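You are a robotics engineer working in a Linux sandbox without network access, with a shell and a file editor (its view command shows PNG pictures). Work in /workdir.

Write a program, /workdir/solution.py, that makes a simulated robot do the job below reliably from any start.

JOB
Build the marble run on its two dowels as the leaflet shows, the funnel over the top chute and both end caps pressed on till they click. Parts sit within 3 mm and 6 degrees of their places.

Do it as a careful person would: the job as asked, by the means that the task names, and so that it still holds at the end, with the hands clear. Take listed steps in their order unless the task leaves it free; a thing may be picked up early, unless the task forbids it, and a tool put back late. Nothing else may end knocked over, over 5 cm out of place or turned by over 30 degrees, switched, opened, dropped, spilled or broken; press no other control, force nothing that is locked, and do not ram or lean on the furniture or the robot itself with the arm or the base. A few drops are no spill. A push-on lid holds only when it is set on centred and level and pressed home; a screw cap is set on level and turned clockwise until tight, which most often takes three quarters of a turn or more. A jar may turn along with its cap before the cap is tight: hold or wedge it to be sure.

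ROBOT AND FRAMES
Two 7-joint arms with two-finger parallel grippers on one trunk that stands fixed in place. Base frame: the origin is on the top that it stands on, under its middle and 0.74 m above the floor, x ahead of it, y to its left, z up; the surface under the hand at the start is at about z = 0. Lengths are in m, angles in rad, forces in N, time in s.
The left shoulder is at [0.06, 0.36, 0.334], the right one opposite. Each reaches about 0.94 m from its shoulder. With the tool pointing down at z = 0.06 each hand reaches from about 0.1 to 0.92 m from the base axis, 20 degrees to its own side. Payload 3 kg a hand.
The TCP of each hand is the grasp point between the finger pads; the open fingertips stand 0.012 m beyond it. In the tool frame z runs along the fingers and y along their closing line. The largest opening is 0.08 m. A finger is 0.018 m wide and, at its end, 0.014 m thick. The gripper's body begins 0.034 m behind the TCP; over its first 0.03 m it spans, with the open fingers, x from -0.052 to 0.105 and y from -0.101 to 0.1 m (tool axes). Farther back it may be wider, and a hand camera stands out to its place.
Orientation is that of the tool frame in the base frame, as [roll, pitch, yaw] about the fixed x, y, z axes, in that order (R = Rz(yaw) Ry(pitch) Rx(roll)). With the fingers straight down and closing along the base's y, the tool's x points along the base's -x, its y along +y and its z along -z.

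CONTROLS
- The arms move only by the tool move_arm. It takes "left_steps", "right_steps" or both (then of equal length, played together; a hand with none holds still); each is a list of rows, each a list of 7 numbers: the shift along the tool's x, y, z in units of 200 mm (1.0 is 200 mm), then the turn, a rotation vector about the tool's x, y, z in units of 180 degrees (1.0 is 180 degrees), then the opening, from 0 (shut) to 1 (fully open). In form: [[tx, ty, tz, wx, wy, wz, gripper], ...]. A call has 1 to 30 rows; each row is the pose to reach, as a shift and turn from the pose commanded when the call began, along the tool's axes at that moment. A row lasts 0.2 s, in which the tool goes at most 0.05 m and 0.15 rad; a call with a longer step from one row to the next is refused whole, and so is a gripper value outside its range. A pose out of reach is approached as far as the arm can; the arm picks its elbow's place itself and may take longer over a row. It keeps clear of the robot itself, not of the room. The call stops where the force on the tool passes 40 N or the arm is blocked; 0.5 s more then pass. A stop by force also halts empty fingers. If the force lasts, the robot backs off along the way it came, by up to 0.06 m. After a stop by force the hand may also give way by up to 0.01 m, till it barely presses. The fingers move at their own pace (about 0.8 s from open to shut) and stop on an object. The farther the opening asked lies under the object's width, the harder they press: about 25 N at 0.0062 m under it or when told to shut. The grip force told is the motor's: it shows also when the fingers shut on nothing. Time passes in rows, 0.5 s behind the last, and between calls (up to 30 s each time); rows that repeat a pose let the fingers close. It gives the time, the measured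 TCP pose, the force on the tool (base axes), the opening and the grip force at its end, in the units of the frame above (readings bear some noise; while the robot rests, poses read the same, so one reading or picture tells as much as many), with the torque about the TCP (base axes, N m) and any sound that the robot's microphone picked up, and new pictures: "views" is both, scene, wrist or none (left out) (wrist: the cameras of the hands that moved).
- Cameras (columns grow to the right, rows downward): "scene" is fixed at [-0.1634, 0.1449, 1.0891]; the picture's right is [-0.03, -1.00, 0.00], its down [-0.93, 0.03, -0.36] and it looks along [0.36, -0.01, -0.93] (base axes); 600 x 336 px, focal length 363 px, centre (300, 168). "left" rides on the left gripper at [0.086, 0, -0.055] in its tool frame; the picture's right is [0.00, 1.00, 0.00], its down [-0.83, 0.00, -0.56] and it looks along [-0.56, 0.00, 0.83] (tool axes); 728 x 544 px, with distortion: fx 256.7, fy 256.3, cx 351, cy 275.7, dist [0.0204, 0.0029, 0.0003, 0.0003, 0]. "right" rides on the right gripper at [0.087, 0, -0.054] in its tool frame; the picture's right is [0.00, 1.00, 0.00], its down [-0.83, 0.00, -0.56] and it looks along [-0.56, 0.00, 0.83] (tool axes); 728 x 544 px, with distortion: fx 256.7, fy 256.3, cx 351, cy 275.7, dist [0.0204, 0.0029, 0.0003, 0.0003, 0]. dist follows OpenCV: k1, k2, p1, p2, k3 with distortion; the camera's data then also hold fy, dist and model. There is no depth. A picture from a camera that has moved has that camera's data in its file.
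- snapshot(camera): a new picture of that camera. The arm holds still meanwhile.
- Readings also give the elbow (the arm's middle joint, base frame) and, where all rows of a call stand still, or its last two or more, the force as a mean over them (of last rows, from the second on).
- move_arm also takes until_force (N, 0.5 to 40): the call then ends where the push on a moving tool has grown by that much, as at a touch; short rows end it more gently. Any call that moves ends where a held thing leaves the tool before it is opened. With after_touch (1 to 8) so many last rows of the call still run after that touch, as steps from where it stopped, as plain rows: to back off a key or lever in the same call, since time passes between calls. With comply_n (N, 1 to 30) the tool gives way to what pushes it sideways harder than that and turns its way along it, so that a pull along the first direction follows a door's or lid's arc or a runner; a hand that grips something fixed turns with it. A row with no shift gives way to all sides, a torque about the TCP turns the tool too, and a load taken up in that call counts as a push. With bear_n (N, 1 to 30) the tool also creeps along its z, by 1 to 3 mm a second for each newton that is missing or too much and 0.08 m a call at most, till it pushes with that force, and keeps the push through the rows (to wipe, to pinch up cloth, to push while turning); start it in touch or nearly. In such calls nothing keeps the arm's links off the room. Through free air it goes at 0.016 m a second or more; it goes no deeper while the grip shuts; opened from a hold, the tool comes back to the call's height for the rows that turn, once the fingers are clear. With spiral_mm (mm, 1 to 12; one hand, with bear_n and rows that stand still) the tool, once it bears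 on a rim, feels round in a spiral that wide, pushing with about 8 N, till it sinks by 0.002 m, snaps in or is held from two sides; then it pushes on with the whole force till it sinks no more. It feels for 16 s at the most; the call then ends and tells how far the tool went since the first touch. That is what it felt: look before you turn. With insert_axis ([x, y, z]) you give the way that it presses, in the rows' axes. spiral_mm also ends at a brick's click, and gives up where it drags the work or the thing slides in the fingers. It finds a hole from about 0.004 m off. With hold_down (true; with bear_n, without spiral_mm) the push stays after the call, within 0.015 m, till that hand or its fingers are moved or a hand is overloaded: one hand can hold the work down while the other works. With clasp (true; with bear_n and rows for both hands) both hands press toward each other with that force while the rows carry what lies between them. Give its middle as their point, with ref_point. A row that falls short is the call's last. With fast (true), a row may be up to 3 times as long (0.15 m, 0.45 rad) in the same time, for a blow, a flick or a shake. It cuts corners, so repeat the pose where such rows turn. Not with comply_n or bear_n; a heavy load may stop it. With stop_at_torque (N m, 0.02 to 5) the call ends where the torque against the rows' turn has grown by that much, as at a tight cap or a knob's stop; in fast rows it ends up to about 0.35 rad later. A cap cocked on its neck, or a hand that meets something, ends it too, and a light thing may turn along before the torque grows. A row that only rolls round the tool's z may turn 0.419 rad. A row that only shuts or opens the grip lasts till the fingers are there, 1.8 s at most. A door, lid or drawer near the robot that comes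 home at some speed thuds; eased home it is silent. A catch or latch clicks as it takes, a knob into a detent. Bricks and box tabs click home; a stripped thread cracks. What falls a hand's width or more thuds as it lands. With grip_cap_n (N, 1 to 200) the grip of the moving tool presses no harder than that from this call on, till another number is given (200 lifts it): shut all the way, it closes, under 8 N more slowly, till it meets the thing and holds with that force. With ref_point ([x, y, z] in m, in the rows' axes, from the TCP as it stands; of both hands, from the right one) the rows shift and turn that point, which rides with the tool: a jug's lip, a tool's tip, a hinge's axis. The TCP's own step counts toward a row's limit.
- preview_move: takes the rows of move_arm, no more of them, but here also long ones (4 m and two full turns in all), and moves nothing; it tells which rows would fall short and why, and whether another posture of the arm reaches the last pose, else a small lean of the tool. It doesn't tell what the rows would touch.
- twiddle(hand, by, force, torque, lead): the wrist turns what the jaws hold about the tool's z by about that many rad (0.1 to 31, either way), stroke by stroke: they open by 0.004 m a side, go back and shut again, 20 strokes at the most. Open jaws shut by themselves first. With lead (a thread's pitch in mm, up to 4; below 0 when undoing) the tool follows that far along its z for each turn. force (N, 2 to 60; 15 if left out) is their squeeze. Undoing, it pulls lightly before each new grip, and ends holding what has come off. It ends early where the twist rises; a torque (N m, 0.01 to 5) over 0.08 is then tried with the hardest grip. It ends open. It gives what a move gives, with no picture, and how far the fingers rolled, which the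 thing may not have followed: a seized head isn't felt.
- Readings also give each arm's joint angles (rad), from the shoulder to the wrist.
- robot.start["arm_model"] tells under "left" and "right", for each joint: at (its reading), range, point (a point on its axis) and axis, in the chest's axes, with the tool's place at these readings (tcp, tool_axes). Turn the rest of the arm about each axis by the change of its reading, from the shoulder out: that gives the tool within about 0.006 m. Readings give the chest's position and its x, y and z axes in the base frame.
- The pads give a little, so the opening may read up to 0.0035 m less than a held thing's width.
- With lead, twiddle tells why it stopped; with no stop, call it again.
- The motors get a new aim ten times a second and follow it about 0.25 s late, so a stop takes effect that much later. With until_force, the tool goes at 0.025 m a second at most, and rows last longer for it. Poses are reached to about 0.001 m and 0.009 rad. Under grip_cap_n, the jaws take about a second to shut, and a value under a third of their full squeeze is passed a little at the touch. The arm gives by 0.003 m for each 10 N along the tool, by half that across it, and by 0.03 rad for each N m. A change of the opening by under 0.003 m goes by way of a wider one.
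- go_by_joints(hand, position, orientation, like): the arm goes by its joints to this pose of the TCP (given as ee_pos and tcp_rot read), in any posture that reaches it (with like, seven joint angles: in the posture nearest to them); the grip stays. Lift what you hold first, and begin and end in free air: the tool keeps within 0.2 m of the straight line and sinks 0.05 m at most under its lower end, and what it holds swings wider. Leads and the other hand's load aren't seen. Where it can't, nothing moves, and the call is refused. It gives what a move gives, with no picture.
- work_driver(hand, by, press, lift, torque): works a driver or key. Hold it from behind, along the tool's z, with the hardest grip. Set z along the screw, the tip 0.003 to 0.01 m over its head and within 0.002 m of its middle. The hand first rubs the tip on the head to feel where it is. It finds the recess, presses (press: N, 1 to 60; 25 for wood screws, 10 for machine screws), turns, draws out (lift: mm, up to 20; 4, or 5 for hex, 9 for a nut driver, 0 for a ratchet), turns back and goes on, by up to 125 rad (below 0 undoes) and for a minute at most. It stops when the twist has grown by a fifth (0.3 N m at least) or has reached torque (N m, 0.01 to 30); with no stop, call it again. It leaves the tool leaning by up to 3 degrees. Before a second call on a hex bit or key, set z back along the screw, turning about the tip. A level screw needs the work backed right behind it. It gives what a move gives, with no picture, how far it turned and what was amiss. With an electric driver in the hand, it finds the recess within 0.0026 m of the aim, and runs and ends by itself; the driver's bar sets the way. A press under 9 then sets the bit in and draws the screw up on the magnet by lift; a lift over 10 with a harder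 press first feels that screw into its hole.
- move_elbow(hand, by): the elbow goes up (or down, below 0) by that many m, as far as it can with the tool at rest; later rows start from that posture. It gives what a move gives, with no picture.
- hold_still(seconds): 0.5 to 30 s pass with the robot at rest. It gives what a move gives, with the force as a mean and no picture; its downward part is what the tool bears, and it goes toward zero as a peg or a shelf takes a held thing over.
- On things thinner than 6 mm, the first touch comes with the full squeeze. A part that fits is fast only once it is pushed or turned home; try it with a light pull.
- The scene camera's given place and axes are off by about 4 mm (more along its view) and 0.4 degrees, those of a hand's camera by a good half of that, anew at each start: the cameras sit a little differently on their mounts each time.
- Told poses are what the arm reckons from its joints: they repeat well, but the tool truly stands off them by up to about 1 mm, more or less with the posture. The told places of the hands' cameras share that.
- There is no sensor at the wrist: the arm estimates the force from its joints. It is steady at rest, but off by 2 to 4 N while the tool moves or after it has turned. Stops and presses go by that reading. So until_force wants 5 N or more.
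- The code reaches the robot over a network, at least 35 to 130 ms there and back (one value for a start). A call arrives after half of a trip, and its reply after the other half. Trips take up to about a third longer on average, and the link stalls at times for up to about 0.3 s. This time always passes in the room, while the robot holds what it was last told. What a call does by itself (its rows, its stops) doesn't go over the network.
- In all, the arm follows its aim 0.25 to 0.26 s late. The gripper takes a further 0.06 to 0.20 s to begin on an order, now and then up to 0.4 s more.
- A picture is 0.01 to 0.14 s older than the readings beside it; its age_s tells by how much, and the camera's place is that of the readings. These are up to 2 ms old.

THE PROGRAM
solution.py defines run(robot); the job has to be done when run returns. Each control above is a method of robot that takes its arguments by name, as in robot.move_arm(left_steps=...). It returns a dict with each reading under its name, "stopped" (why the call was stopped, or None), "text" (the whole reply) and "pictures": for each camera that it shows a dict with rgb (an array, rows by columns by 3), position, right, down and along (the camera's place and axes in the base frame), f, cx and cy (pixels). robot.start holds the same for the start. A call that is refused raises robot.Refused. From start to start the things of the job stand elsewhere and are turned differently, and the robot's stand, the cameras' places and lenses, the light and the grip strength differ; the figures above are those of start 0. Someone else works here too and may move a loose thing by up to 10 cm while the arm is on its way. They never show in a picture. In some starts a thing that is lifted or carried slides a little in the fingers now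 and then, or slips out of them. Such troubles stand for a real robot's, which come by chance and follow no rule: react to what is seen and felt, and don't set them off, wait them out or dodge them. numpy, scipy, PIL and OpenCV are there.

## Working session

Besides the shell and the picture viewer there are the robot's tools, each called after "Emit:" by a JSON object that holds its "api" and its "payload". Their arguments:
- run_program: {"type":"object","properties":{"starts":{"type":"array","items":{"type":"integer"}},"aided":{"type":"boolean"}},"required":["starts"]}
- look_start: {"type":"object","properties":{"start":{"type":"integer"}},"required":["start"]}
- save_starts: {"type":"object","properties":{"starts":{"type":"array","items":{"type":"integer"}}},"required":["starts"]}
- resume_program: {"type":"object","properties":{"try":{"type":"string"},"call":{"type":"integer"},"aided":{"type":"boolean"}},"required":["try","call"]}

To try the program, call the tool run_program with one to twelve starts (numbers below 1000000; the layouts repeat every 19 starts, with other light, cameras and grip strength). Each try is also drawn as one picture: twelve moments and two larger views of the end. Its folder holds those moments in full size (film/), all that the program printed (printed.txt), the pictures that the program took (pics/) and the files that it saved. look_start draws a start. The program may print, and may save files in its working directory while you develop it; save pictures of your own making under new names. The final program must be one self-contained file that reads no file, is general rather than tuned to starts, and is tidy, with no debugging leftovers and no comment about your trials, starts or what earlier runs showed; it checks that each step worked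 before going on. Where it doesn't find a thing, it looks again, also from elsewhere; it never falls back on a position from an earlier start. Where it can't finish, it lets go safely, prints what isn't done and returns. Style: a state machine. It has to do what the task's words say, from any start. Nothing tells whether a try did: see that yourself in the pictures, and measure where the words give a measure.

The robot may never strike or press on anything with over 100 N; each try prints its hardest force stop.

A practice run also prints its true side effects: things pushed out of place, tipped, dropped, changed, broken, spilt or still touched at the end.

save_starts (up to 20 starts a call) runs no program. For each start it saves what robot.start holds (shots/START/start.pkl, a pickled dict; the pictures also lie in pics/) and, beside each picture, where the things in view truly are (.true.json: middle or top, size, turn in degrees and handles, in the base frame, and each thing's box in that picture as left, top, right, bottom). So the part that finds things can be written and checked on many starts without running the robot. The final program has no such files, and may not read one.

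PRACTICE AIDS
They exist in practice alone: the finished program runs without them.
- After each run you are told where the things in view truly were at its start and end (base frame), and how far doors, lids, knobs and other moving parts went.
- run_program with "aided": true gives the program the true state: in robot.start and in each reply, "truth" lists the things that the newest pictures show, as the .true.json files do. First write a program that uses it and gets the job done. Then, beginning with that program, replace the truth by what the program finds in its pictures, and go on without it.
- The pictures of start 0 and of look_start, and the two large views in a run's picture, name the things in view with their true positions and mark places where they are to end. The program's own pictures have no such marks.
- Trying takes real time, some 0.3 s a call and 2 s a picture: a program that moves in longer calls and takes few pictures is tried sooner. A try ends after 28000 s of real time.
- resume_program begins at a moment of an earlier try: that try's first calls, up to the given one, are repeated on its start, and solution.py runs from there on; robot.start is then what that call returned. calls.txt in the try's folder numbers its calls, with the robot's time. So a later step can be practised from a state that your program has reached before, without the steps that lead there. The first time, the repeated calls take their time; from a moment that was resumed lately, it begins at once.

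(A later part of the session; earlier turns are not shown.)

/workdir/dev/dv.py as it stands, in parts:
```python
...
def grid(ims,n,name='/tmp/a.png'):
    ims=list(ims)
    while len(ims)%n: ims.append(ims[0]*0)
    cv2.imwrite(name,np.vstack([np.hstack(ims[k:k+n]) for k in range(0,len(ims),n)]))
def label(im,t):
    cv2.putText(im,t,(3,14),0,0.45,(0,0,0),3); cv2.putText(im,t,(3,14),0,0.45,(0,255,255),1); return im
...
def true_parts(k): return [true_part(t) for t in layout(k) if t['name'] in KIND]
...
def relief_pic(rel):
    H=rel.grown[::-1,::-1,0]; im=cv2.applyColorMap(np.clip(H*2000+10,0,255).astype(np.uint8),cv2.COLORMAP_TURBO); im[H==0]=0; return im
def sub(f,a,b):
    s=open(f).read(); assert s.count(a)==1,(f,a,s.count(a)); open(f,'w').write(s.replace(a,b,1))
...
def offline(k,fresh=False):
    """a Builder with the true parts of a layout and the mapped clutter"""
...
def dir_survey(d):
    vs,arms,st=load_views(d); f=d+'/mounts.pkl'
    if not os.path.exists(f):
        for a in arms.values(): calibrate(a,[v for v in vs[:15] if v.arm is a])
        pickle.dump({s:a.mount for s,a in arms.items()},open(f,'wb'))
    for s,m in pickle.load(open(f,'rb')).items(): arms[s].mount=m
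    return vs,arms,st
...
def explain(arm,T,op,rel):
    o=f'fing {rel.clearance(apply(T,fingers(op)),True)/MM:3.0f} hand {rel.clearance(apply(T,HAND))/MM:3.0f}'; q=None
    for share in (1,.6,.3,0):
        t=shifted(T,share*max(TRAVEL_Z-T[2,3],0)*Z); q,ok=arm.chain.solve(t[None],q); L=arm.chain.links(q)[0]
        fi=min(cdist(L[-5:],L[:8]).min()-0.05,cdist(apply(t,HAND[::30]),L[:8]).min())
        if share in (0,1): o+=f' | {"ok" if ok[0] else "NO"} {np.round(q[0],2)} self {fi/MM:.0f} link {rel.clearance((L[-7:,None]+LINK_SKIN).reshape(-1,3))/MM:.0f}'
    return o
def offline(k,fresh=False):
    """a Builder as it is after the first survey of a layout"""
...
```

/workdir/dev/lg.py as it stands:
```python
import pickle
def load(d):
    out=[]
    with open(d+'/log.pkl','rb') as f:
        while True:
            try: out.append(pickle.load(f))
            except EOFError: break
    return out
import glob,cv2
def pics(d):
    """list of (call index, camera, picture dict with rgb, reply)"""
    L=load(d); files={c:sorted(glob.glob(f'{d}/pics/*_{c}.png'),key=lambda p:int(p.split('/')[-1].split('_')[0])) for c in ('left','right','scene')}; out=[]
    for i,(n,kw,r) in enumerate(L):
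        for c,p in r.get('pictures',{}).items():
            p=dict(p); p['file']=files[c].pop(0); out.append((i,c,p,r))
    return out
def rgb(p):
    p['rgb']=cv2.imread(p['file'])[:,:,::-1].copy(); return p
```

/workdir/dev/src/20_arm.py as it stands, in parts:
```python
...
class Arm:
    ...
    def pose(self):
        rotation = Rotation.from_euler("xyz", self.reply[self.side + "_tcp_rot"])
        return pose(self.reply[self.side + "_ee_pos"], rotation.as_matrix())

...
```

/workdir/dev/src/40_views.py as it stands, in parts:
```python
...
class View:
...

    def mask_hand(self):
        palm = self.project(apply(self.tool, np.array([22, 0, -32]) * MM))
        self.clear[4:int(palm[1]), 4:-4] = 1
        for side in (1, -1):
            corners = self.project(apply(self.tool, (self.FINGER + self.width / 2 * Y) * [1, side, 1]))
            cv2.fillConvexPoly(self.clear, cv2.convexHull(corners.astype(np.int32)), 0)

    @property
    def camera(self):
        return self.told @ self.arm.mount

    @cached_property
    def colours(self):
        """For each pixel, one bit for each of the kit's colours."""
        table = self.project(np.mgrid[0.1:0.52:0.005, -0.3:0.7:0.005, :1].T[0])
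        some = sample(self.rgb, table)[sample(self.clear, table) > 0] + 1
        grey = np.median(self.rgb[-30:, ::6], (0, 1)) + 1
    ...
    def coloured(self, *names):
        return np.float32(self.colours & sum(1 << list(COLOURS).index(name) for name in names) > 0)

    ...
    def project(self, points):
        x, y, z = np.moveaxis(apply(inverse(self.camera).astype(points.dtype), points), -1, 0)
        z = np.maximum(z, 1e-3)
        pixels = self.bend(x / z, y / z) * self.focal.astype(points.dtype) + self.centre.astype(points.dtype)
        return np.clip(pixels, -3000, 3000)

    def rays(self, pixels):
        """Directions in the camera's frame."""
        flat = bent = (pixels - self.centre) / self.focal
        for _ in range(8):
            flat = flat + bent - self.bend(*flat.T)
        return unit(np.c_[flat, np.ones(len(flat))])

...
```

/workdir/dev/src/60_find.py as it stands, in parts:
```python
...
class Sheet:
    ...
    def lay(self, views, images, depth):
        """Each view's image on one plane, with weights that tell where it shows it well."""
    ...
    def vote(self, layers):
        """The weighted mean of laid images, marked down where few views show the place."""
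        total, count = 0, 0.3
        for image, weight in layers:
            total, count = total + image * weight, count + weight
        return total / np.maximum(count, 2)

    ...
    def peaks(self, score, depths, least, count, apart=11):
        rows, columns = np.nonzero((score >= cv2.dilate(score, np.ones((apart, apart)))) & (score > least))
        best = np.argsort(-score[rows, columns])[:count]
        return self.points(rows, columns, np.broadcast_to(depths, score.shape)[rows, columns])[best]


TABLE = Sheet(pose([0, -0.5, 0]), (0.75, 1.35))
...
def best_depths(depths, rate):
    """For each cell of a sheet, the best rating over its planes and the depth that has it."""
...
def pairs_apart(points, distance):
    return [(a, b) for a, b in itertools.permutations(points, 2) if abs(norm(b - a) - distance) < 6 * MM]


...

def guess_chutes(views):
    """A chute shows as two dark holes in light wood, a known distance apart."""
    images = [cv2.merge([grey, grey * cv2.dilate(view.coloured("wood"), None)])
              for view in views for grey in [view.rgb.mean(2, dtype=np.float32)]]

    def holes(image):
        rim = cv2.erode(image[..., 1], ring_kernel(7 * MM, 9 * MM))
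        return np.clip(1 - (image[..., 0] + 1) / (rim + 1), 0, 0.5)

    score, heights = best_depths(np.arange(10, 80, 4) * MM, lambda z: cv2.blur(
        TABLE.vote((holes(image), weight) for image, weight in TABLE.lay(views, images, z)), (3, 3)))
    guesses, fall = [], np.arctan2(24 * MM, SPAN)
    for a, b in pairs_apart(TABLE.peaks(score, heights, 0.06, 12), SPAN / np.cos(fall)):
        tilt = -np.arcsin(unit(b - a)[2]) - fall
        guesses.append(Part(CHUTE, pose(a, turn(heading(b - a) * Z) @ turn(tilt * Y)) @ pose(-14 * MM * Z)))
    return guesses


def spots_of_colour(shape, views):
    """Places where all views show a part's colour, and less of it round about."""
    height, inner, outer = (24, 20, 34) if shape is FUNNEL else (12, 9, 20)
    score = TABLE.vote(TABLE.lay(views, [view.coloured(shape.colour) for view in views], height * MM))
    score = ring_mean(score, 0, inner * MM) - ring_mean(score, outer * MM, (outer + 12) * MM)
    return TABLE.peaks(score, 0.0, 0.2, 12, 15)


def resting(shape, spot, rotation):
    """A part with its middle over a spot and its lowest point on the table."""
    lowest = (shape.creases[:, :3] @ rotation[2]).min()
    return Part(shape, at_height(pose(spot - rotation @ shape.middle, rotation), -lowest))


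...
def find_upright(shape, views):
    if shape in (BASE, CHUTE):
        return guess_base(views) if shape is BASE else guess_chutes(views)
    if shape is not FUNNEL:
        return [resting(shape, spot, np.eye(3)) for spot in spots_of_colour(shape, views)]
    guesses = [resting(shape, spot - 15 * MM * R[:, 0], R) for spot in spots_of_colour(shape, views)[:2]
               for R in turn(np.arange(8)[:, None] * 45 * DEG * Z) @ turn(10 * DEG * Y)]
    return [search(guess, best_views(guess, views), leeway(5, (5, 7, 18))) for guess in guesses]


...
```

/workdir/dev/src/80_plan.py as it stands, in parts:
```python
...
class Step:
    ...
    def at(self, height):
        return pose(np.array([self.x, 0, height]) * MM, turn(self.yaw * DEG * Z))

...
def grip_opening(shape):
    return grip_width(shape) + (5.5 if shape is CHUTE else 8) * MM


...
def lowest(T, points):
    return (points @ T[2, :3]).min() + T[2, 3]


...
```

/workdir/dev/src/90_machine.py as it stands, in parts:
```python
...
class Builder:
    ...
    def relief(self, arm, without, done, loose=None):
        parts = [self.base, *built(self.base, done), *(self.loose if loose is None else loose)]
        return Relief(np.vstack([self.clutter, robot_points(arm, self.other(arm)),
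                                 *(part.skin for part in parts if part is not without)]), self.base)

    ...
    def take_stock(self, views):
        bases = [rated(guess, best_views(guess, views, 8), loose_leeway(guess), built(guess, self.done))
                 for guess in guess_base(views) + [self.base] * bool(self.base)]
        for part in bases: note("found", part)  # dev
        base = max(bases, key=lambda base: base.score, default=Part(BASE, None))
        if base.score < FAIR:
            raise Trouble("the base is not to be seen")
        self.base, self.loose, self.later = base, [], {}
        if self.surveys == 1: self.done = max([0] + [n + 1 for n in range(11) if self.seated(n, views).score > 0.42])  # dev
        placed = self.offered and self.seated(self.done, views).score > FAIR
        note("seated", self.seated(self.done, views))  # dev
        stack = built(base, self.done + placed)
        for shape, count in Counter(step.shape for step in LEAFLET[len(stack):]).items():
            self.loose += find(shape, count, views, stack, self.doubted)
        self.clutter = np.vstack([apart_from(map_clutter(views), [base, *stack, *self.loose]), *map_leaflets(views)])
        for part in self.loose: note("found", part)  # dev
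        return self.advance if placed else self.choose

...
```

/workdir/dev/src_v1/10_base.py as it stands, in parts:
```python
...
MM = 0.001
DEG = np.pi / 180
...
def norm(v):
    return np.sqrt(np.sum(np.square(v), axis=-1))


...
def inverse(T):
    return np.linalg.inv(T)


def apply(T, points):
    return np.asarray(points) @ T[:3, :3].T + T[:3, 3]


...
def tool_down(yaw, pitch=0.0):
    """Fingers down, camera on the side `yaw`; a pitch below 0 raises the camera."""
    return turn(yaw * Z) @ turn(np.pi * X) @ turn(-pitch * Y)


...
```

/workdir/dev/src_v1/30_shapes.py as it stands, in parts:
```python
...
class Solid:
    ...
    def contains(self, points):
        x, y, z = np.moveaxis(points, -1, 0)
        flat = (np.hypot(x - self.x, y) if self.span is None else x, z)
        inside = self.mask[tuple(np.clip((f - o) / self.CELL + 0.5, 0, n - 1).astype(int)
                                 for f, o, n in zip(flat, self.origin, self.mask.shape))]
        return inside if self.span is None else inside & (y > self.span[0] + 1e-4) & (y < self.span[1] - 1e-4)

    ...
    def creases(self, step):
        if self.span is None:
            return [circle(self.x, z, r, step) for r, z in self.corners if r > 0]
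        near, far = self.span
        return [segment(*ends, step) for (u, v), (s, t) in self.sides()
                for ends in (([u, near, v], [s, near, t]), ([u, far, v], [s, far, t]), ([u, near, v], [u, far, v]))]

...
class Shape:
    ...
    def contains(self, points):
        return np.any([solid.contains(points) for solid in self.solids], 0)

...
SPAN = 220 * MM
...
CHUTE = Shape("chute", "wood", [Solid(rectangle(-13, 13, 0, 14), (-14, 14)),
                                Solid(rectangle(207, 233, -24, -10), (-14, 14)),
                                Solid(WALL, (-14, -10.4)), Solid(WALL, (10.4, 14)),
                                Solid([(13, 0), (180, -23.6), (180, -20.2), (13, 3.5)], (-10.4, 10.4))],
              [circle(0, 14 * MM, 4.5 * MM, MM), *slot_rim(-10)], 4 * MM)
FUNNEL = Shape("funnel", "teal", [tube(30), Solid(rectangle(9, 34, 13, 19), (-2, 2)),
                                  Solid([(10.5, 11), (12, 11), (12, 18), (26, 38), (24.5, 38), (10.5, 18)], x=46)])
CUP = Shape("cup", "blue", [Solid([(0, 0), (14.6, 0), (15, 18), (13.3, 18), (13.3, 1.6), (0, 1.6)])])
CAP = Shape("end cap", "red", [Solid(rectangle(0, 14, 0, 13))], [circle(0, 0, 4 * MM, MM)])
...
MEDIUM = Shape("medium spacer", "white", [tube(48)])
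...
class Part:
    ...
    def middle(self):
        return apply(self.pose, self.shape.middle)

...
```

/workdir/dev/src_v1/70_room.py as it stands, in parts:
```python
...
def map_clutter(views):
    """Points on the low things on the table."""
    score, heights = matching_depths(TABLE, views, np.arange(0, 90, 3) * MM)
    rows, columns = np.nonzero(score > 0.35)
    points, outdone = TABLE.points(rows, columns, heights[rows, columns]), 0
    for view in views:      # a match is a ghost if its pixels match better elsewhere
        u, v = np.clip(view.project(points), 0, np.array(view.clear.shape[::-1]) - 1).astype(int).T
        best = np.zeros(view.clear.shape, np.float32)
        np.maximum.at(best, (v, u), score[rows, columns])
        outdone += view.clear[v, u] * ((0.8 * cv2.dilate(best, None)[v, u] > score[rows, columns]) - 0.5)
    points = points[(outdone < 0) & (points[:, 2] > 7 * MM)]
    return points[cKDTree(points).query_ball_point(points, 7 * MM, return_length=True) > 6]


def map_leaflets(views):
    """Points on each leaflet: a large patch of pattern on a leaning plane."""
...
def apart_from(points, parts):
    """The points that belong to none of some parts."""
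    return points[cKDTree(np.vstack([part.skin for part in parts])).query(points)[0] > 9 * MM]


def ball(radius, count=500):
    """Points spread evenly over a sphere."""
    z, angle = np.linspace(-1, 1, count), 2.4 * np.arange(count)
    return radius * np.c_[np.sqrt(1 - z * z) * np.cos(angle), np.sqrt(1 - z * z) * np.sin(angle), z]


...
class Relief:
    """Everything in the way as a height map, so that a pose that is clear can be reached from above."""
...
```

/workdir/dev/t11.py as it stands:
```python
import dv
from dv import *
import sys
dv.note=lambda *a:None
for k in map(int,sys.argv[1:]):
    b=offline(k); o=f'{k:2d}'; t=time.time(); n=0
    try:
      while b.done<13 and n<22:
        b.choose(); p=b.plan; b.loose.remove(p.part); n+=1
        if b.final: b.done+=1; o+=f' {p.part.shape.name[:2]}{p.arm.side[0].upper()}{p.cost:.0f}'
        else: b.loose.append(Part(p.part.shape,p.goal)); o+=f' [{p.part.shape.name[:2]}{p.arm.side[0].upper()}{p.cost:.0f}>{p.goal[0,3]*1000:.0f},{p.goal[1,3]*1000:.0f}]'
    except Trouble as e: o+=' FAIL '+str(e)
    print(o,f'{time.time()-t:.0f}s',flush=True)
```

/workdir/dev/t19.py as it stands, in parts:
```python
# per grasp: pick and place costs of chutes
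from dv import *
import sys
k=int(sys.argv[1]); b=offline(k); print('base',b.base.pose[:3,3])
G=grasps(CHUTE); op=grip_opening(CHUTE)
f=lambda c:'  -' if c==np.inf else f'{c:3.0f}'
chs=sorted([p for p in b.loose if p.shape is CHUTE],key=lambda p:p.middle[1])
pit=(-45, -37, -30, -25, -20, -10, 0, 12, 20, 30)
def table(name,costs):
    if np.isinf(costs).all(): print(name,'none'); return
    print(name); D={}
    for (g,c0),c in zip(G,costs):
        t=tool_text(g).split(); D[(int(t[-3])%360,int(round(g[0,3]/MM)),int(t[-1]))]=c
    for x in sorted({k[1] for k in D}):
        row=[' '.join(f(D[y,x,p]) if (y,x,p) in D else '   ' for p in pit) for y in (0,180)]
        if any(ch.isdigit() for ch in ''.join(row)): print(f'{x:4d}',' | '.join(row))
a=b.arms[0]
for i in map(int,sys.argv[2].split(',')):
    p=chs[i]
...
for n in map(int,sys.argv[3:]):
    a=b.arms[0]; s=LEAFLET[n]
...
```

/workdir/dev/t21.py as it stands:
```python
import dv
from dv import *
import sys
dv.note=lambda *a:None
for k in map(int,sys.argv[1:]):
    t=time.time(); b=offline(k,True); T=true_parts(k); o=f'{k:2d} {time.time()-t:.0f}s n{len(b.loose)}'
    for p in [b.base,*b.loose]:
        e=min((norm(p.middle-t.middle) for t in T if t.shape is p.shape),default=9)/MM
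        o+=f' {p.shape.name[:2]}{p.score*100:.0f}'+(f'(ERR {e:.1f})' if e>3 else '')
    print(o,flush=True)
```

```bash
cd /workdir/dev; python - <<'E'
from dv import *
sub('src/60_find.py','''def guess_chutes(views):
    """A chute shows as two dark holes in light wood, a known distance apart."""
    images = [cv2.merge([grey, grey * cv2.dilate(view.coloured("wood"), None)])
              for view in views for grey in [view.rgb.mean(2, dtype=np.float32)]]
''','''def find_holes(views, heights, colour=None):
    """Dark holes with a light rim, of one colour or of any."""
    images = [cv2.merge([grey, grey * cv2.dilate(view.coloured(colour), None) if colour else grey])
              for view in views for grey in [view.rgb.mean(2, dtype=np.float32)]]
''')
sub('src/60_find.py','''    score, heights = best_depths(np.arange(10, 80, 4) * MM, lambda z: cv2.blur(
        TABLE.vote((holes(image), weight) for image, weight in TABLE.lay(views, images, z)), (3, 3)))
    guesses, fall = [], np.arctan2(24 * MM, SPAN)
    for a, b in pairs_apart(TABLE.peaks(score, heights, 0.06, 12), SPAN / np.cos(fall)):
''','''    score, heights = best_depths(np.array(heights) * MM, lambda z: cv2.blur(
        TABLE.vote((holes(image), weight) for image, weight in TABLE.lay(views, images, z)), (3, 3)))
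    return TABLE.peaks(score, heights, 0.06, 12)


def guess_chutes(views):
    """A chute shows as two holes in wood, a known distance apart."""
    guesses, fall = [], np.arctan2(24 * MM, SPAN)
    for a, b in pairs_apart(find_holes(views, range(10, 80, 4), "wood"), SPAN / np.cos(fall)):
''')
sub('src/60_find.py','''        return [resting(shape, spot, np.eye(3)) for spot in spots_of_colour(shape, views)]
''','''        spots = find_holes(views, (48, 52)) if shape is MEDIUM else spots_of_colour(shape, views)
        return [resting(shape, spot, np.eye(3)) for spot in spots]
''')
E
cat > x.py <<'E'
from dv import *
import sys
for k in map(int,sys.argv[1:]):
    d=glob.glob(f'../runs/01[78]_start{k+38}')[0]; vs,arms,st=dir_survey(d); vs=vs[:15]
    p=[t for t in true_parts(k) if t.shape is MEDIUM][0]; sp=find_holes(vs,(48,52)); dd=norm((sp-p.middle)[:,:2]); print(k,len(sp),dd.argmin(),round(dd.min()/MM),end=' | ')
E
./two.sh x.py $(seq 0 18); python t21.py 16; python t11.py 16; python t19.py 11 0,1,2 | head -70
```

```text
0 12 0 0 | 1 12 2 1 | 2 12 2 1 | 3 12 2 1 | 4 12 2 0 | 5 12 2 2 | 6 12 2 1 | 7 12 0 1 | 8 12 2 3 | 9 12 2 1 | 10 12 2 1 | 11 12 3 1 | 12 12 3 0 | 13 12 3 1 | 14 12 1 0 | 15 12 3 1 | 16 12 2 1 | 17 12 3 1 | 18 12 1 1 | 16 11s n13 ba68 cu59 me68 sh72 sh65 sh64 ch59 ch59 ch50 lo66 lo64 fu60 en73 en71
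16 cuR27 meL3 shL2 chL30 shR3 loR1 [chL8>135,244] [chL10>135,244] [chL10>135,244] [chL10>135,244] [chL10>135,244] [chL10>135,244] [chL10>135,244] [chL10>135,244] [chL10>135,244] [chL10>135,244] [chL10>135,244] [chL10>135,244] [chL10>135,244] [chL10>135,244] [chL10>135,244] [chL10>135,244] 28s
base [0.36 0.46 0.  ]
pick left chute         [349.  549.2  36.7] [ -0.1  -0.1 164.9] 0.55 none
pick right chute         [349.  549.2  36.7] [ -0.1  -0.1 164.9] 0.55 none
pick left chute         [378.1 586.1  36.7] [ -0.9  -0.1 164.7] 0.55 none
pick right chute         [378.1 586.1  36.7] [ -0.9  -0.1 164.7] 0.55 none
pick left chute         [391.  632.7  36.8] [ -1.5  -0.1 164.7] 0.51
  45                       5   5   5   5     |       8   6   5   5   5   -   -        
  62                                         |       8   6   5   5   5   -   -        
  70                       5   5   5   5     |                                        
  80                                         |       8   6   5   5   5   9   -        
  90                       5   5   5   5     |                                        
  92                                         |       8   6   5   5   5   8   -        
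 103                                         |       8   6   5   5   5   7   -        
 105                   7   5   5   5   5     |                                        
 115                                         |           6   6   5   5   6   -        
 117                   7   5   5   5   5     |                                        
 150                                         |               -   -   5   5   -        
 158                   7   5   5   5   6     |                                        
 175                   7   6   5   6   8     |              10   8   6   5   -        
pick right chute         [391.  632.7  36.8] [ -1.5  -0.1 164.7] 0.51 none
```

```bash
cd /workdir/dev; python t19.py 16 0,1,2 | head -50;  python t19.py 3 0,1 | head -30; python t19.py 9 0,1,2 3 6| head -70
```

```text
base [0.36 0.35 0.  ]
pick left chute         [366.4 475.5  36.6] [   0.4    0.1 -174.4] 0.59
  45                       7   -   -   -     |       -   -   -   -   -   -   8        
  62                                         |       -   -   -   -   -   -   8        
pick right chute         [366.4 475.5  36.6] [   0.4    0.1 -174.4] 0.59 none
pick left chute         [361.6 523.3  36.3] [  -0.2    0.  -174.3] 0.59
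  45                       5   -  16   -     |       -   -   -   -   -   -   6        
  62                                         |       -   -   -   -   -   -   6        
  70                       7   -   -   -     |                                        
  80                                         |       -   -   -   -   -   -   8        
  90                      21   -   -   -     |                                        
  92                                         |       -   -   -   -   -   -  13        
 105                  14   -   -   -   -     |                                        
pick right chute         [361.6 523.3  36.3] [  -0.2    0.  -174.3] 0.59 none
pick left chute         [151.3 617.8   2.6] [-0.4 -6.9 -3. ] 0.50 none
pick right chute         [151.3 617.8   2.6] [-0.4 -6.9 -3. ] 0.50 none
base [0.36 0.46 0.  ]
pick left chute         [361.5 526.   36.9] [   0.     0.  -178.7] 0.59 none
pick right chute         [361.5 526.   36.9] [   0.     0.  -178.7] 0.59 none
pick left chute         [360.4 573.9  36.8] [  -0.1   -0.1 -178.8] 0.59
  45                      10  16   -   -     |       -   -   -   -   -  18  19        
pick right chute         [360.4 573.9  36.8] [  -0.1   -0.1 -178.8] 0.59 none
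base [0.31 0.21 0.  ]
pick left chute         [406.9 269.4  36.9] [ -1.1   0.2 176.6] 0.58
  45                       -  12   -   -     |       -   -   -   -   -  12   -        
pick right chute         [406.9 269.4  36.9] [ -1.1   0.2 176.6] 0.58
 103                                         |       -   -   -  19   -   -   -        
 105                   -   -   -   -  16     |                                        
 117                   -   -   -  15   -     |                                        
 128                   -   -   -  11   -     |                                        
 130                                         |           -   -   -   7   -   -        
 140                   -   -  17   -   -   - |                                        
 150                                         |               -   -   6   6   -        
 175                   -   -   -   -   -     |               -   -   -  10   -        
pick left chute         [410.  317.9  36.9] [ -0.7   0.2 176.6] 0.61
  70                      17   -   -   -     |                                        
  80                                         |       -   -   -   -   -   -  17        
 117                  22   -   -   -   -     |                                        
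pick right chute         [410.  317.9  36.9] [ -0.7   0.2 176.6] 0.61 none
pick left chute         [415.4 420.    2.2] [ -0.4  -7.  173.2] 0.61 none
pick right chute         [415.4 420.    2.2] [ -0.4  -7.  173.2] 0.61 none
place left 3
  45                       -   -   -  18     |       -   -   -   -   -   -   -        
  62                                         |       3   -   -   -   -   -   -        
  70                       -   -   9   6     |                                        
  80                                         |       -   3   5   -   -   -   -        
  90                       5   -   -   -     |                                        
  92                                         |       -   3   1   3   -   -   -        
 103                                         |       -   -   3   1   -   -   -        
 105                   -   5   -   -   -     |                                        
 115                                         |           -   -   5   1   -   -        
 117                  10   -   -   -   -     |                                        
 128                   7   -   -   -   -     |                                        
 130                                         |           -   -   -   1   1   9        
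 150                                         |               -   -   -   1   1        
place left 6
  45                       -   -   -   4     |       1   2   2   3   -   -  14        
  62                                         |       2   2   2   3   -   -   -        
  70                       -   1   1   1     |                                        
  80                                         |       -   2   2   3  11   -   -        
  90                       1   1   9   -     |                                        
  92                                         |       -   5   3   3  13   -   -        
 103                                         |       -   -   5   3   8   -   -        
 105                   0   1   -   -   -     |                                        
 115                                         |           -   -   7   6   -   -        
 117                   1   -   -   -   -     |                                        
 128                   3   -   -   -   -     |                                        
 130                                         |           -   -   -   8   -   -        
```

```bash
cd /workdir/dev; cat > t20.py <<'E'
from dv import *
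import sys
k=int(sys.argv[1]); b=offline(k); op=grip_opening(CHUTE)
p=sorted([p for p in b.loose if p.shape is CHUTE],key=lambda p:p.middle[1])[int(sys.argv[2])]
a=b.arms[0]; rel=b.relief(a,p,3,[])
for x,yaw,pitch,y in eval(sys.argv[3]):
    print(x,yaw,pitch,explain(a,p.pose@pose(np.array([x,y,17-.141*x])*MM,tool_down(yaw*DEG,pitch*DEG)),op,rel))
E
python t20.py 3 0 "[(x,yaw,p,0) for x,yaw,p in ((45,0,0),(55,0,0),(62,0,0),(62,0,-10),(80,0,-10),(100,0,-20),(120,0,-20),(120,0,-30),(140,0,-30),(160,0,-30),(140,0,-37),(160,0,-37),(175,0,-37))]"
```

```text
45 0 0 fing  20 hand   2 | ok [-0.57 -0.8   0.    2.75  0.    1.19 -0.55] self 222 link 28 | ok [-0.57  0.13  0.    2.98  0.    0.03 -0.55] self 166 link 28
55 0 0 fing  14 hand   0 | ok [-0.59 -0.84  0.    2.77  0.    1.21 -0.57] self 214 link 28 | ok [-0.56  0.13 -0.    3.    0.09  0.01 -0.63] self 164 link 28
62 0 0 fing  10 hand   0 | ok [-0.6  -0.86  0.    2.79  0.    1.22 -0.58] self 209 link 28 | NO [-2.83 -0.21  2.54  2.91  1.15  0.13 -1.41] self 171 link -2
62 0 -10 fing  10 hand   0 | ok [-0.55 -0.74  0.    2.69 -0.09  1.34 -0.5 ] self 221 link 28 | ok [-0.62  0.12 -0.02  2.92 -0.39  0.26 -0.23] self 161 link 28
80 0 -10 fing  -2 hand  -2 | ok [-0.58 -0.8   0.01  2.73 -0.09  1.37 -0.53] self 208 link 28 | ok [-0.55  0.11 -0.13  2.96 -0.43  0.22 -0.24] self 151 link 28
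100 0 -20 fing  -2 hand  -2 | ok [-0.56 -0.74  0.01  2.68 -0.17  1.51 -0.5 ] self 207 link 28 | ok [-0.66  0.12 -0.01  2.91 -0.5   0.44 -0.15] self 158 link 28
120 0 -20 fing  -2 hand  -2 | ok [-0.6  -0.81  0.01  2.72 -0.17  1.53 -0.53] self 193 link 28 | ok [-0.61  0.12 -0.11  2.96 -0.56  0.4  -0.14] self 145 link 28
120 0 -30 fing  -2 hand  -2 | ok [-0.54 -0.68  0.02  2.65 -0.24  1.64 -0.47] self 207 link 28 | ok [-0.62  0.17 -0.01  2.86 -0.51  0.62 -0.12] self 174 link 28
140 0 -30 fing  -2 hand  -2 | ok [-0.57 -0.75  0.02  2.69 -0.25  1.65 -0.5 ] self 194 link 28 | ok [-0.67  0.16 -0.01  2.9  -0.58  0.59 -0.09] self 157 link 28
160 0 -30 fing  -2 hand  -2 | ok [-0.61 -0.81  0.02  2.73 -0.26  1.67 -0.54] self 182 link 28 | ok [-0.66  0.15 -0.08  2.94 -0.65  0.55 -0.08] self 144 link 28
140 0 -37 fing  -2 hand  -2 | ok [-0.54 -0.66  0.02  2.65 -0.28  1.73 -0.46] self 204 link 28 | ok [-0.61  0.21 -0.01  2.83 -0.53  0.73 -0.09] self 181 link 20
160 0 -37 fing  -2 hand  -2 | ok [-0.57 -0.72  0.02  2.69 -0.3   1.74 -0.5 ] self 188 link 28 | ok [-0.66  0.2  -0.01  2.87 -0.6   0.7  -0.07] self 165 link 28
175 0 -37 fing  -2 hand  -2 | ok [-0.6  -0.77  0.03  2.73 -0.31  1.75 -0.53] self 174 link 28 | ok [-0.71  0.2  -0.01  2.9  -0.66  0.68 -0.05] self 153 link 28
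```

```bash
cd /workdir/dev; cat > x.py <<'E'
from dv import *
ims=[]
for k in (3,11,16,9):
    b=offline(k); a=b.arms[0]
    ims.append(np.vstack([label(cv2.resize(relief_pic(r)[130:400,100:400] if k!=9 else relief_pic(r)[130:400,200:500],None,fx=1.3,fy=1.3,interpolation=0),str(k)) for r in (b.relief(a,None,3),Relief(b.clutter,b.base))]))
grid(ims,4)
b=offline(3); p=sorted([p for p in b.loose if p.shape is CHUTE],key=lambda p:p.middle[1])[0]
c=apply(inverse(p.pose),b.clutter); c=c[(abs(c[:,1])<.04)&(c[:,0]>0)&(c[:,0]<.22)]; print(len(c)); print((c[::len(c)//20]/MM).round())
E
python x.py
```

```text
144
[[160.  -1.  38.]
 [146.  -1.  41.]
 [132.  -1.  41.]
 [114.  -0.  44.]
 [155.  -3.  38.]
 [137.  -3.  41.]
 [121.  -3.  44.]
 [107.  -2.  44.]
 [ 93.  -2.  47.]
 [ 79.  -2.  50.]
 [141.  -5.  41.]
 [117.  -5.  44.]
 [ 95.  -4.  47.]
 [131.  -7.  41.]
 [101.  -6.  47.]
 [ 87.  -6.  50.]
 [ 87.  -8.  50.]
 [161. -23.  38.]
 [ 93. -22.  47.]
 [155. -25.  38.]
 [155. -27.  38.]]
```

View /tmp/a.png

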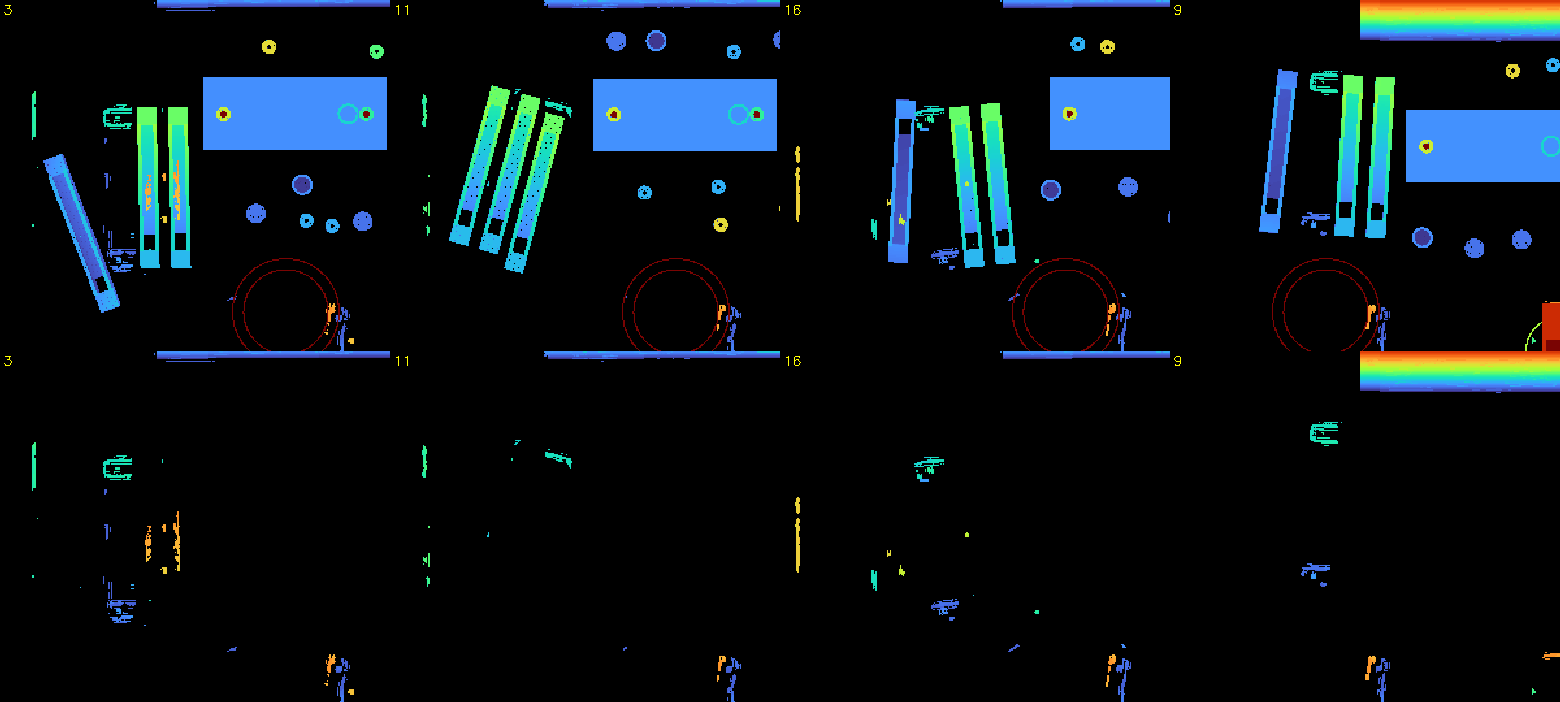

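```bash
cd /workdir/dev; python - <<'E'
from dv import *
sub('src/40_views.py','''    @property
    def camera(self):''','''    def without(self, parts):
        """The view with some parts masked."""
        view, rest = copy.copy(self), np.ones_like(self.clear)
        rest[self.pixels_of(np.vstack([part.skin for part in parts]))] = 0
        view.clear = self.clear * cv2.erode(rest, None, iterations=4)
        return view

    @property
    def camera(self):''')
sub('src/40_views.py','''    def rays(self, pixels):''','''    def pixels_of(self, points):
        """The nearest rows and columns within the picture."""
        return tuple(np.clip(self.project(points)[:, ::-1] + 0.5, 0, np.array(self.clear.shape) - 1).astype(int).T)

    def rays(self, pixels):''')
sub('src/70_room.py','''        u, v = np.clip(view.project(points), 0, np.array(view.clear.shape[::-1]) - 1).astype(int).T
        best = np.zeros(view.clear.shape, np.float32)
        np.maximum.at(best, (v, u), score[rows, columns])
        outdone += view.clear[v, u] * ((0.8 * cv2.dilate(best, None)[v, u] > score[rows, columns]) - 0.5)
''','''        pixels, best = view.pixels_of(points), np.zeros(view.clear.shape, np.float32)
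        np.maximum.at(best, pixels, score[rows, columns])
        outdone += view.clear[pixels] * ((0.8 * cv2.dilate(best, None)[pixels] > score[rows, columns]) - 0.5)
''')
sub('src/90_machine.py','''        self.clutter = np.vstack([apart_from(map_clutter(views), [base, *stack, *self.loose]), *map_leaflets(views)])
''','''        kit = [base, *stack, *self.loose]
        self.clutter = np.vstack([apart_from(map_clutter([view.without(kit) for view in views]), kit), *map_leaflets(views)])
''')
E
./two.sh t21.py $(seq 0 18) | grep ERR | cut -c1-60; cat > x.py <<'E'
from dv import *
ims=[]
for k in range(19):
    b=offline(k); ims.append(label(cv2.resize(relief_pic(Relief(b.clutter,b.base))[50:410,80:720],None,fx=.6,fy=.6,interpolation=cv2.INTER_AREA),str(k)))
grid(ims,4)
E
python x.py
```

```text
 8 13s n13 ba53 cu42 me61(ERR 3.7) sh66(ERR 3.5) sh55(ERR 3.
11 10s n13 ba60 cu60 me69 sh68 sh66 sh65 ch55 ch55 ch51 lo77
```

View /tmp/a.png

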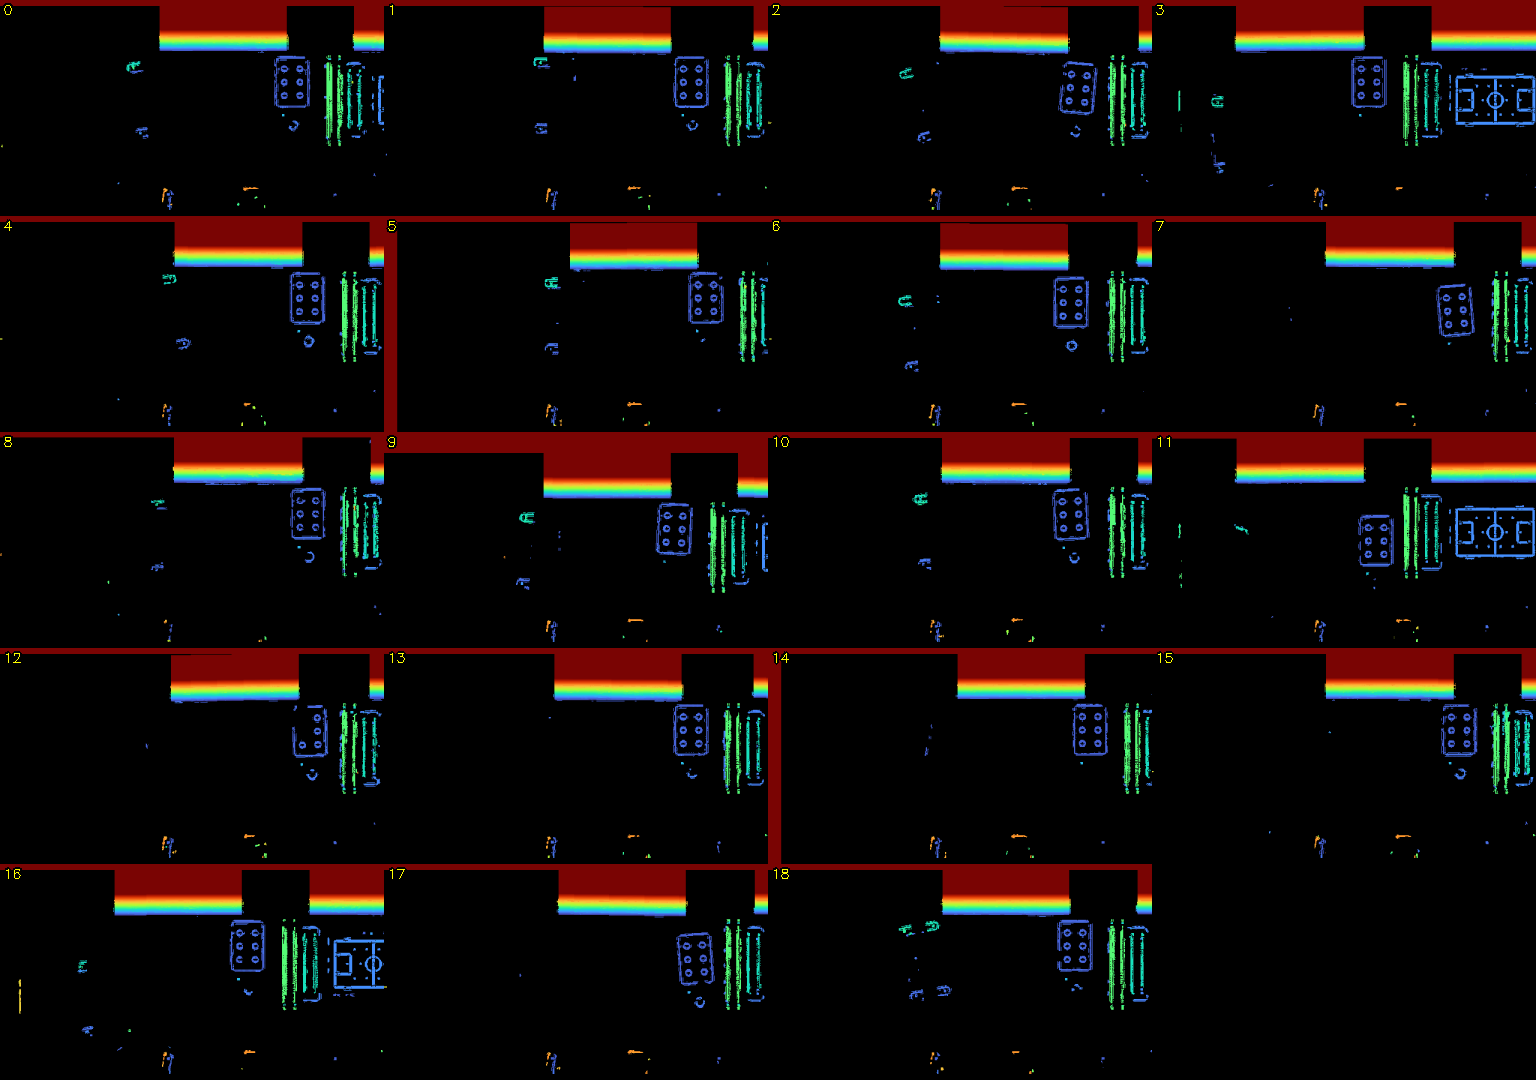

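```bash
cd /workdir/dev; cat > x.py <<'E'
from dv import *
U=ball(1,40000); tree=cKDTree(U); nb=tree.query(U,30)[1]
for s in (CHUTE,FUNNEL,CUP,CAP):
    sp=np.random.default_rng(0).uniform(s.low,s.high,(400000,3)); c=sp[s.contains(sp)].mean(0); P=s.creases[:,:3]
    h=np.array([((c-P)@u).max() for u in U]); to=nb[np.arange(len(U)),h[nb].argmin(1)]
    for _ in range(9): to=to[to]
    print(s.name,c/MM)
    C=Counter(to); seen=[]
    for i,n in C.most_common(40 if not s.round else 400):
        if s.round and any(abs(U[i,2]-z)<.1 for z in seen) or n<100: continue
        seen.append(U[i,2]); print('  ',U[i],f'h {h[i]/MM:.1f} share {n/400:.0f}% basin {np.arccos((U[to!=i]@U[i]).max())/DEG:.0f}')
for k in range(19):
    b=offline(k); f=[p for p in b.loose if p.shape is FUNNEL][0]; print(k,f.pose[2,:3],round(lowest(f.pose,FUNNEL.creases[:,:3])/MM),end='; ')
E
python x.py
```

```text
chute [107.26  -0.03  -5.32]
   [0.12 0.01 0.99] h 9.8 share 24% basin 31
   [-0.12 -0.02 -0.99] h 14.2 share 13% basin 9
   [0.1  0.58 0.81] h 15.6 share 8% basin 3
   [-0.08  0.76 -0.64] h 19.6 share 7% basin 9
   [-0.   -1.    0.01] h 14.3 share 7% basin 10
   [-0.12  0.23 -0.97] h 16.6 share 5% basin 1
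   [-0.1  -0.6  -0.79] h 19.4 share 4% basin 1
   [-0.    1.   -0.05] h 14.7 share 4% basin 5
   [0.01 1.   0.1 ] h 14.8 share 3% basin 4
   [0.05 0.9  0.44] h 16.6 share 3% basin 6
   [-0.05  0.92 -0.38] h 18.2 share 2% basin 4
   [-0.02  0.98 -0.21] h 16.6 share 2% basin 3
   [0.03 0.97 0.26] h 15.9 share 1% basin 5
   [ 0.03 -0.96  0.26] h 16.0 share 1% basin 1
   [ 0.05 -0.92  0.38] h 16.5 share 1% basin 1
   [-0.12  0.14 -0.98] h 15.7 share 1% basin 1
   [-0.02 -0.98 -0.18] h 16.3 share 1% basin 1
   [-0.04 -0.93 -0.37] h 18.1 share 1% basin 1
   [-0.05 -0.91 -0.42] h 18.6 share 1% basin 1
   [ 0.02 -0.98  0.2 ] h 15.6 share 1% basin 1
   [ 0.06 -0.9   0.44] h 16.8 share 1% basin 1
   [-0.06 -0.84 -0.54] h 19.3 share 1% basin 1
   [-0.04 -0.95 -0.3 ] h 17.7 share 1% basin 1
   [ 0.07 -0.83  0.56] h 16.9 share 1% basin 1
   [-0.1   0.55 -0.83] h 19.1 share 1% basin 2
   [-0.06 -0.87 -0.49] h 19.1 share 1% basin 1
   [ 0.06 -0.86  0.5 ] h 16.9 share 1% basin 1
   [-0.03 -0.97 -0.25] h 17.2 share 1% basin 1
   [-0.08 -0.77 -0.64] h 19.5 share 1% basin 3
   [-0.1  -0.56 -0.82] h 19.2 share 1% basin 1
   [ 0.09 -0.67  0.74] h 16.3 share 0% basin 1
   [-0.09 -0.69 -0.72] h 19.7 share 0% basin 1
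   [ 0.09 -0.72  0.69] h 16.5 share 0% basin 1
funnel [14.46  0.04 18.36]
   [ 0.35  0.94 -0.  ] h 15.1 share 17% basin 19
   [ 0.35 -0.94  0.  ] h 15.0 share 14% basin 10
   [ 0.26  0.02 -0.97] h 17.6 share 14% basin 3
   [-0.22 -0.01  0.97] h 16.9 share 14% basin 25
   [ 0.26 -0.04 -0.97] h 17.6 share 9% basin 1
   [-0.06  0.89  0.45] h 16.3 share 8% basin 5
   [-0.04 -0.9   0.43] h 16.3 share 5% basin 3
   [-0.15 -0.66  0.74] h 18.1 share 3% basin 1
   [ 0.23 -0.96  0.14] h 15.8 share 3% basin 1
   [-0.19  0.44  0.88] h 18.2 share 2% basin 1
   [-0.17  0.54  0.82] h 18.3 share 2% basin 3
   [0.13 0.96 0.25] h 16.2 share 2% basin 1
   [-0.16  0.62  0.77] h 18.3 share 2% basin 2
   [-0.01  0.92  0.39] h 16.4 share 2% basin 1
   [-0.16 -0.6   0.79] h 18.3 share 1% basin 1
   [ 0.03 -0.93  0.36] h 16.3 share 1% basin 1
   [ 0.06 -0.94  0.32] h 16.3 share 1% basin 1
   [ 1. -0. -0.] h 24.4 share 1% basin 3
   [ 0.1  -0.95  0.28] h 16.2 share 1% basin 1
cup [0.   0.03 6.96]
   [-0.  0.  1.] h 7.0 share 28% basin 64
   [ 0.  0. -1.] h 11.0 share 20% basin 53
   [ 0.29 -0.96  0.02] h 14.7 share 2% basin 2
end cap [ 0.01 -0.02  6.53]
   [ 0.  0. -1.] h 6.5 share 29% basin 65
   [-0.  0.  1.] h 6.5 share 29% basin 64
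   [-0.33  0.94 -0.  ] h 14.0 share 1% basin 5
0 [-0.26 -0.08  0.96] 3; 1 [-0.31 -0.01  0.95] 0; 2 [-0.25  0.06  0.97] -1; 3 [0.02 0.01 1.  ] 2; 4 [-0.25  0.09  0.96] 0; 5 [-0.02 -0.01  1.  ] 3; 6 [-0.31 -0.05  0.95] 0; 7 [-0.03 -0.01  1.  ] 4; 8 [-0.24  0.11  0.96] -3; 9 [-0.   -0.02  1.  ] 3; 10 [-0.22  0.08  0.97] -2; 11 [-0.19 -0.21  0.96] 1; 12 [-0.13  0.09  0.99] 5; 13 [-0.16  0.01  0.99] 0; 14 [-0.01  0.    1.  ] 3; 15 [-0.19 -0.08  0.98] -1; 16 [-0.23 -0.07  0.97] 0; 17 [-0.24  0.1   0.97] -1; 18 [-0.23  0.09  0.97] 3; 
```

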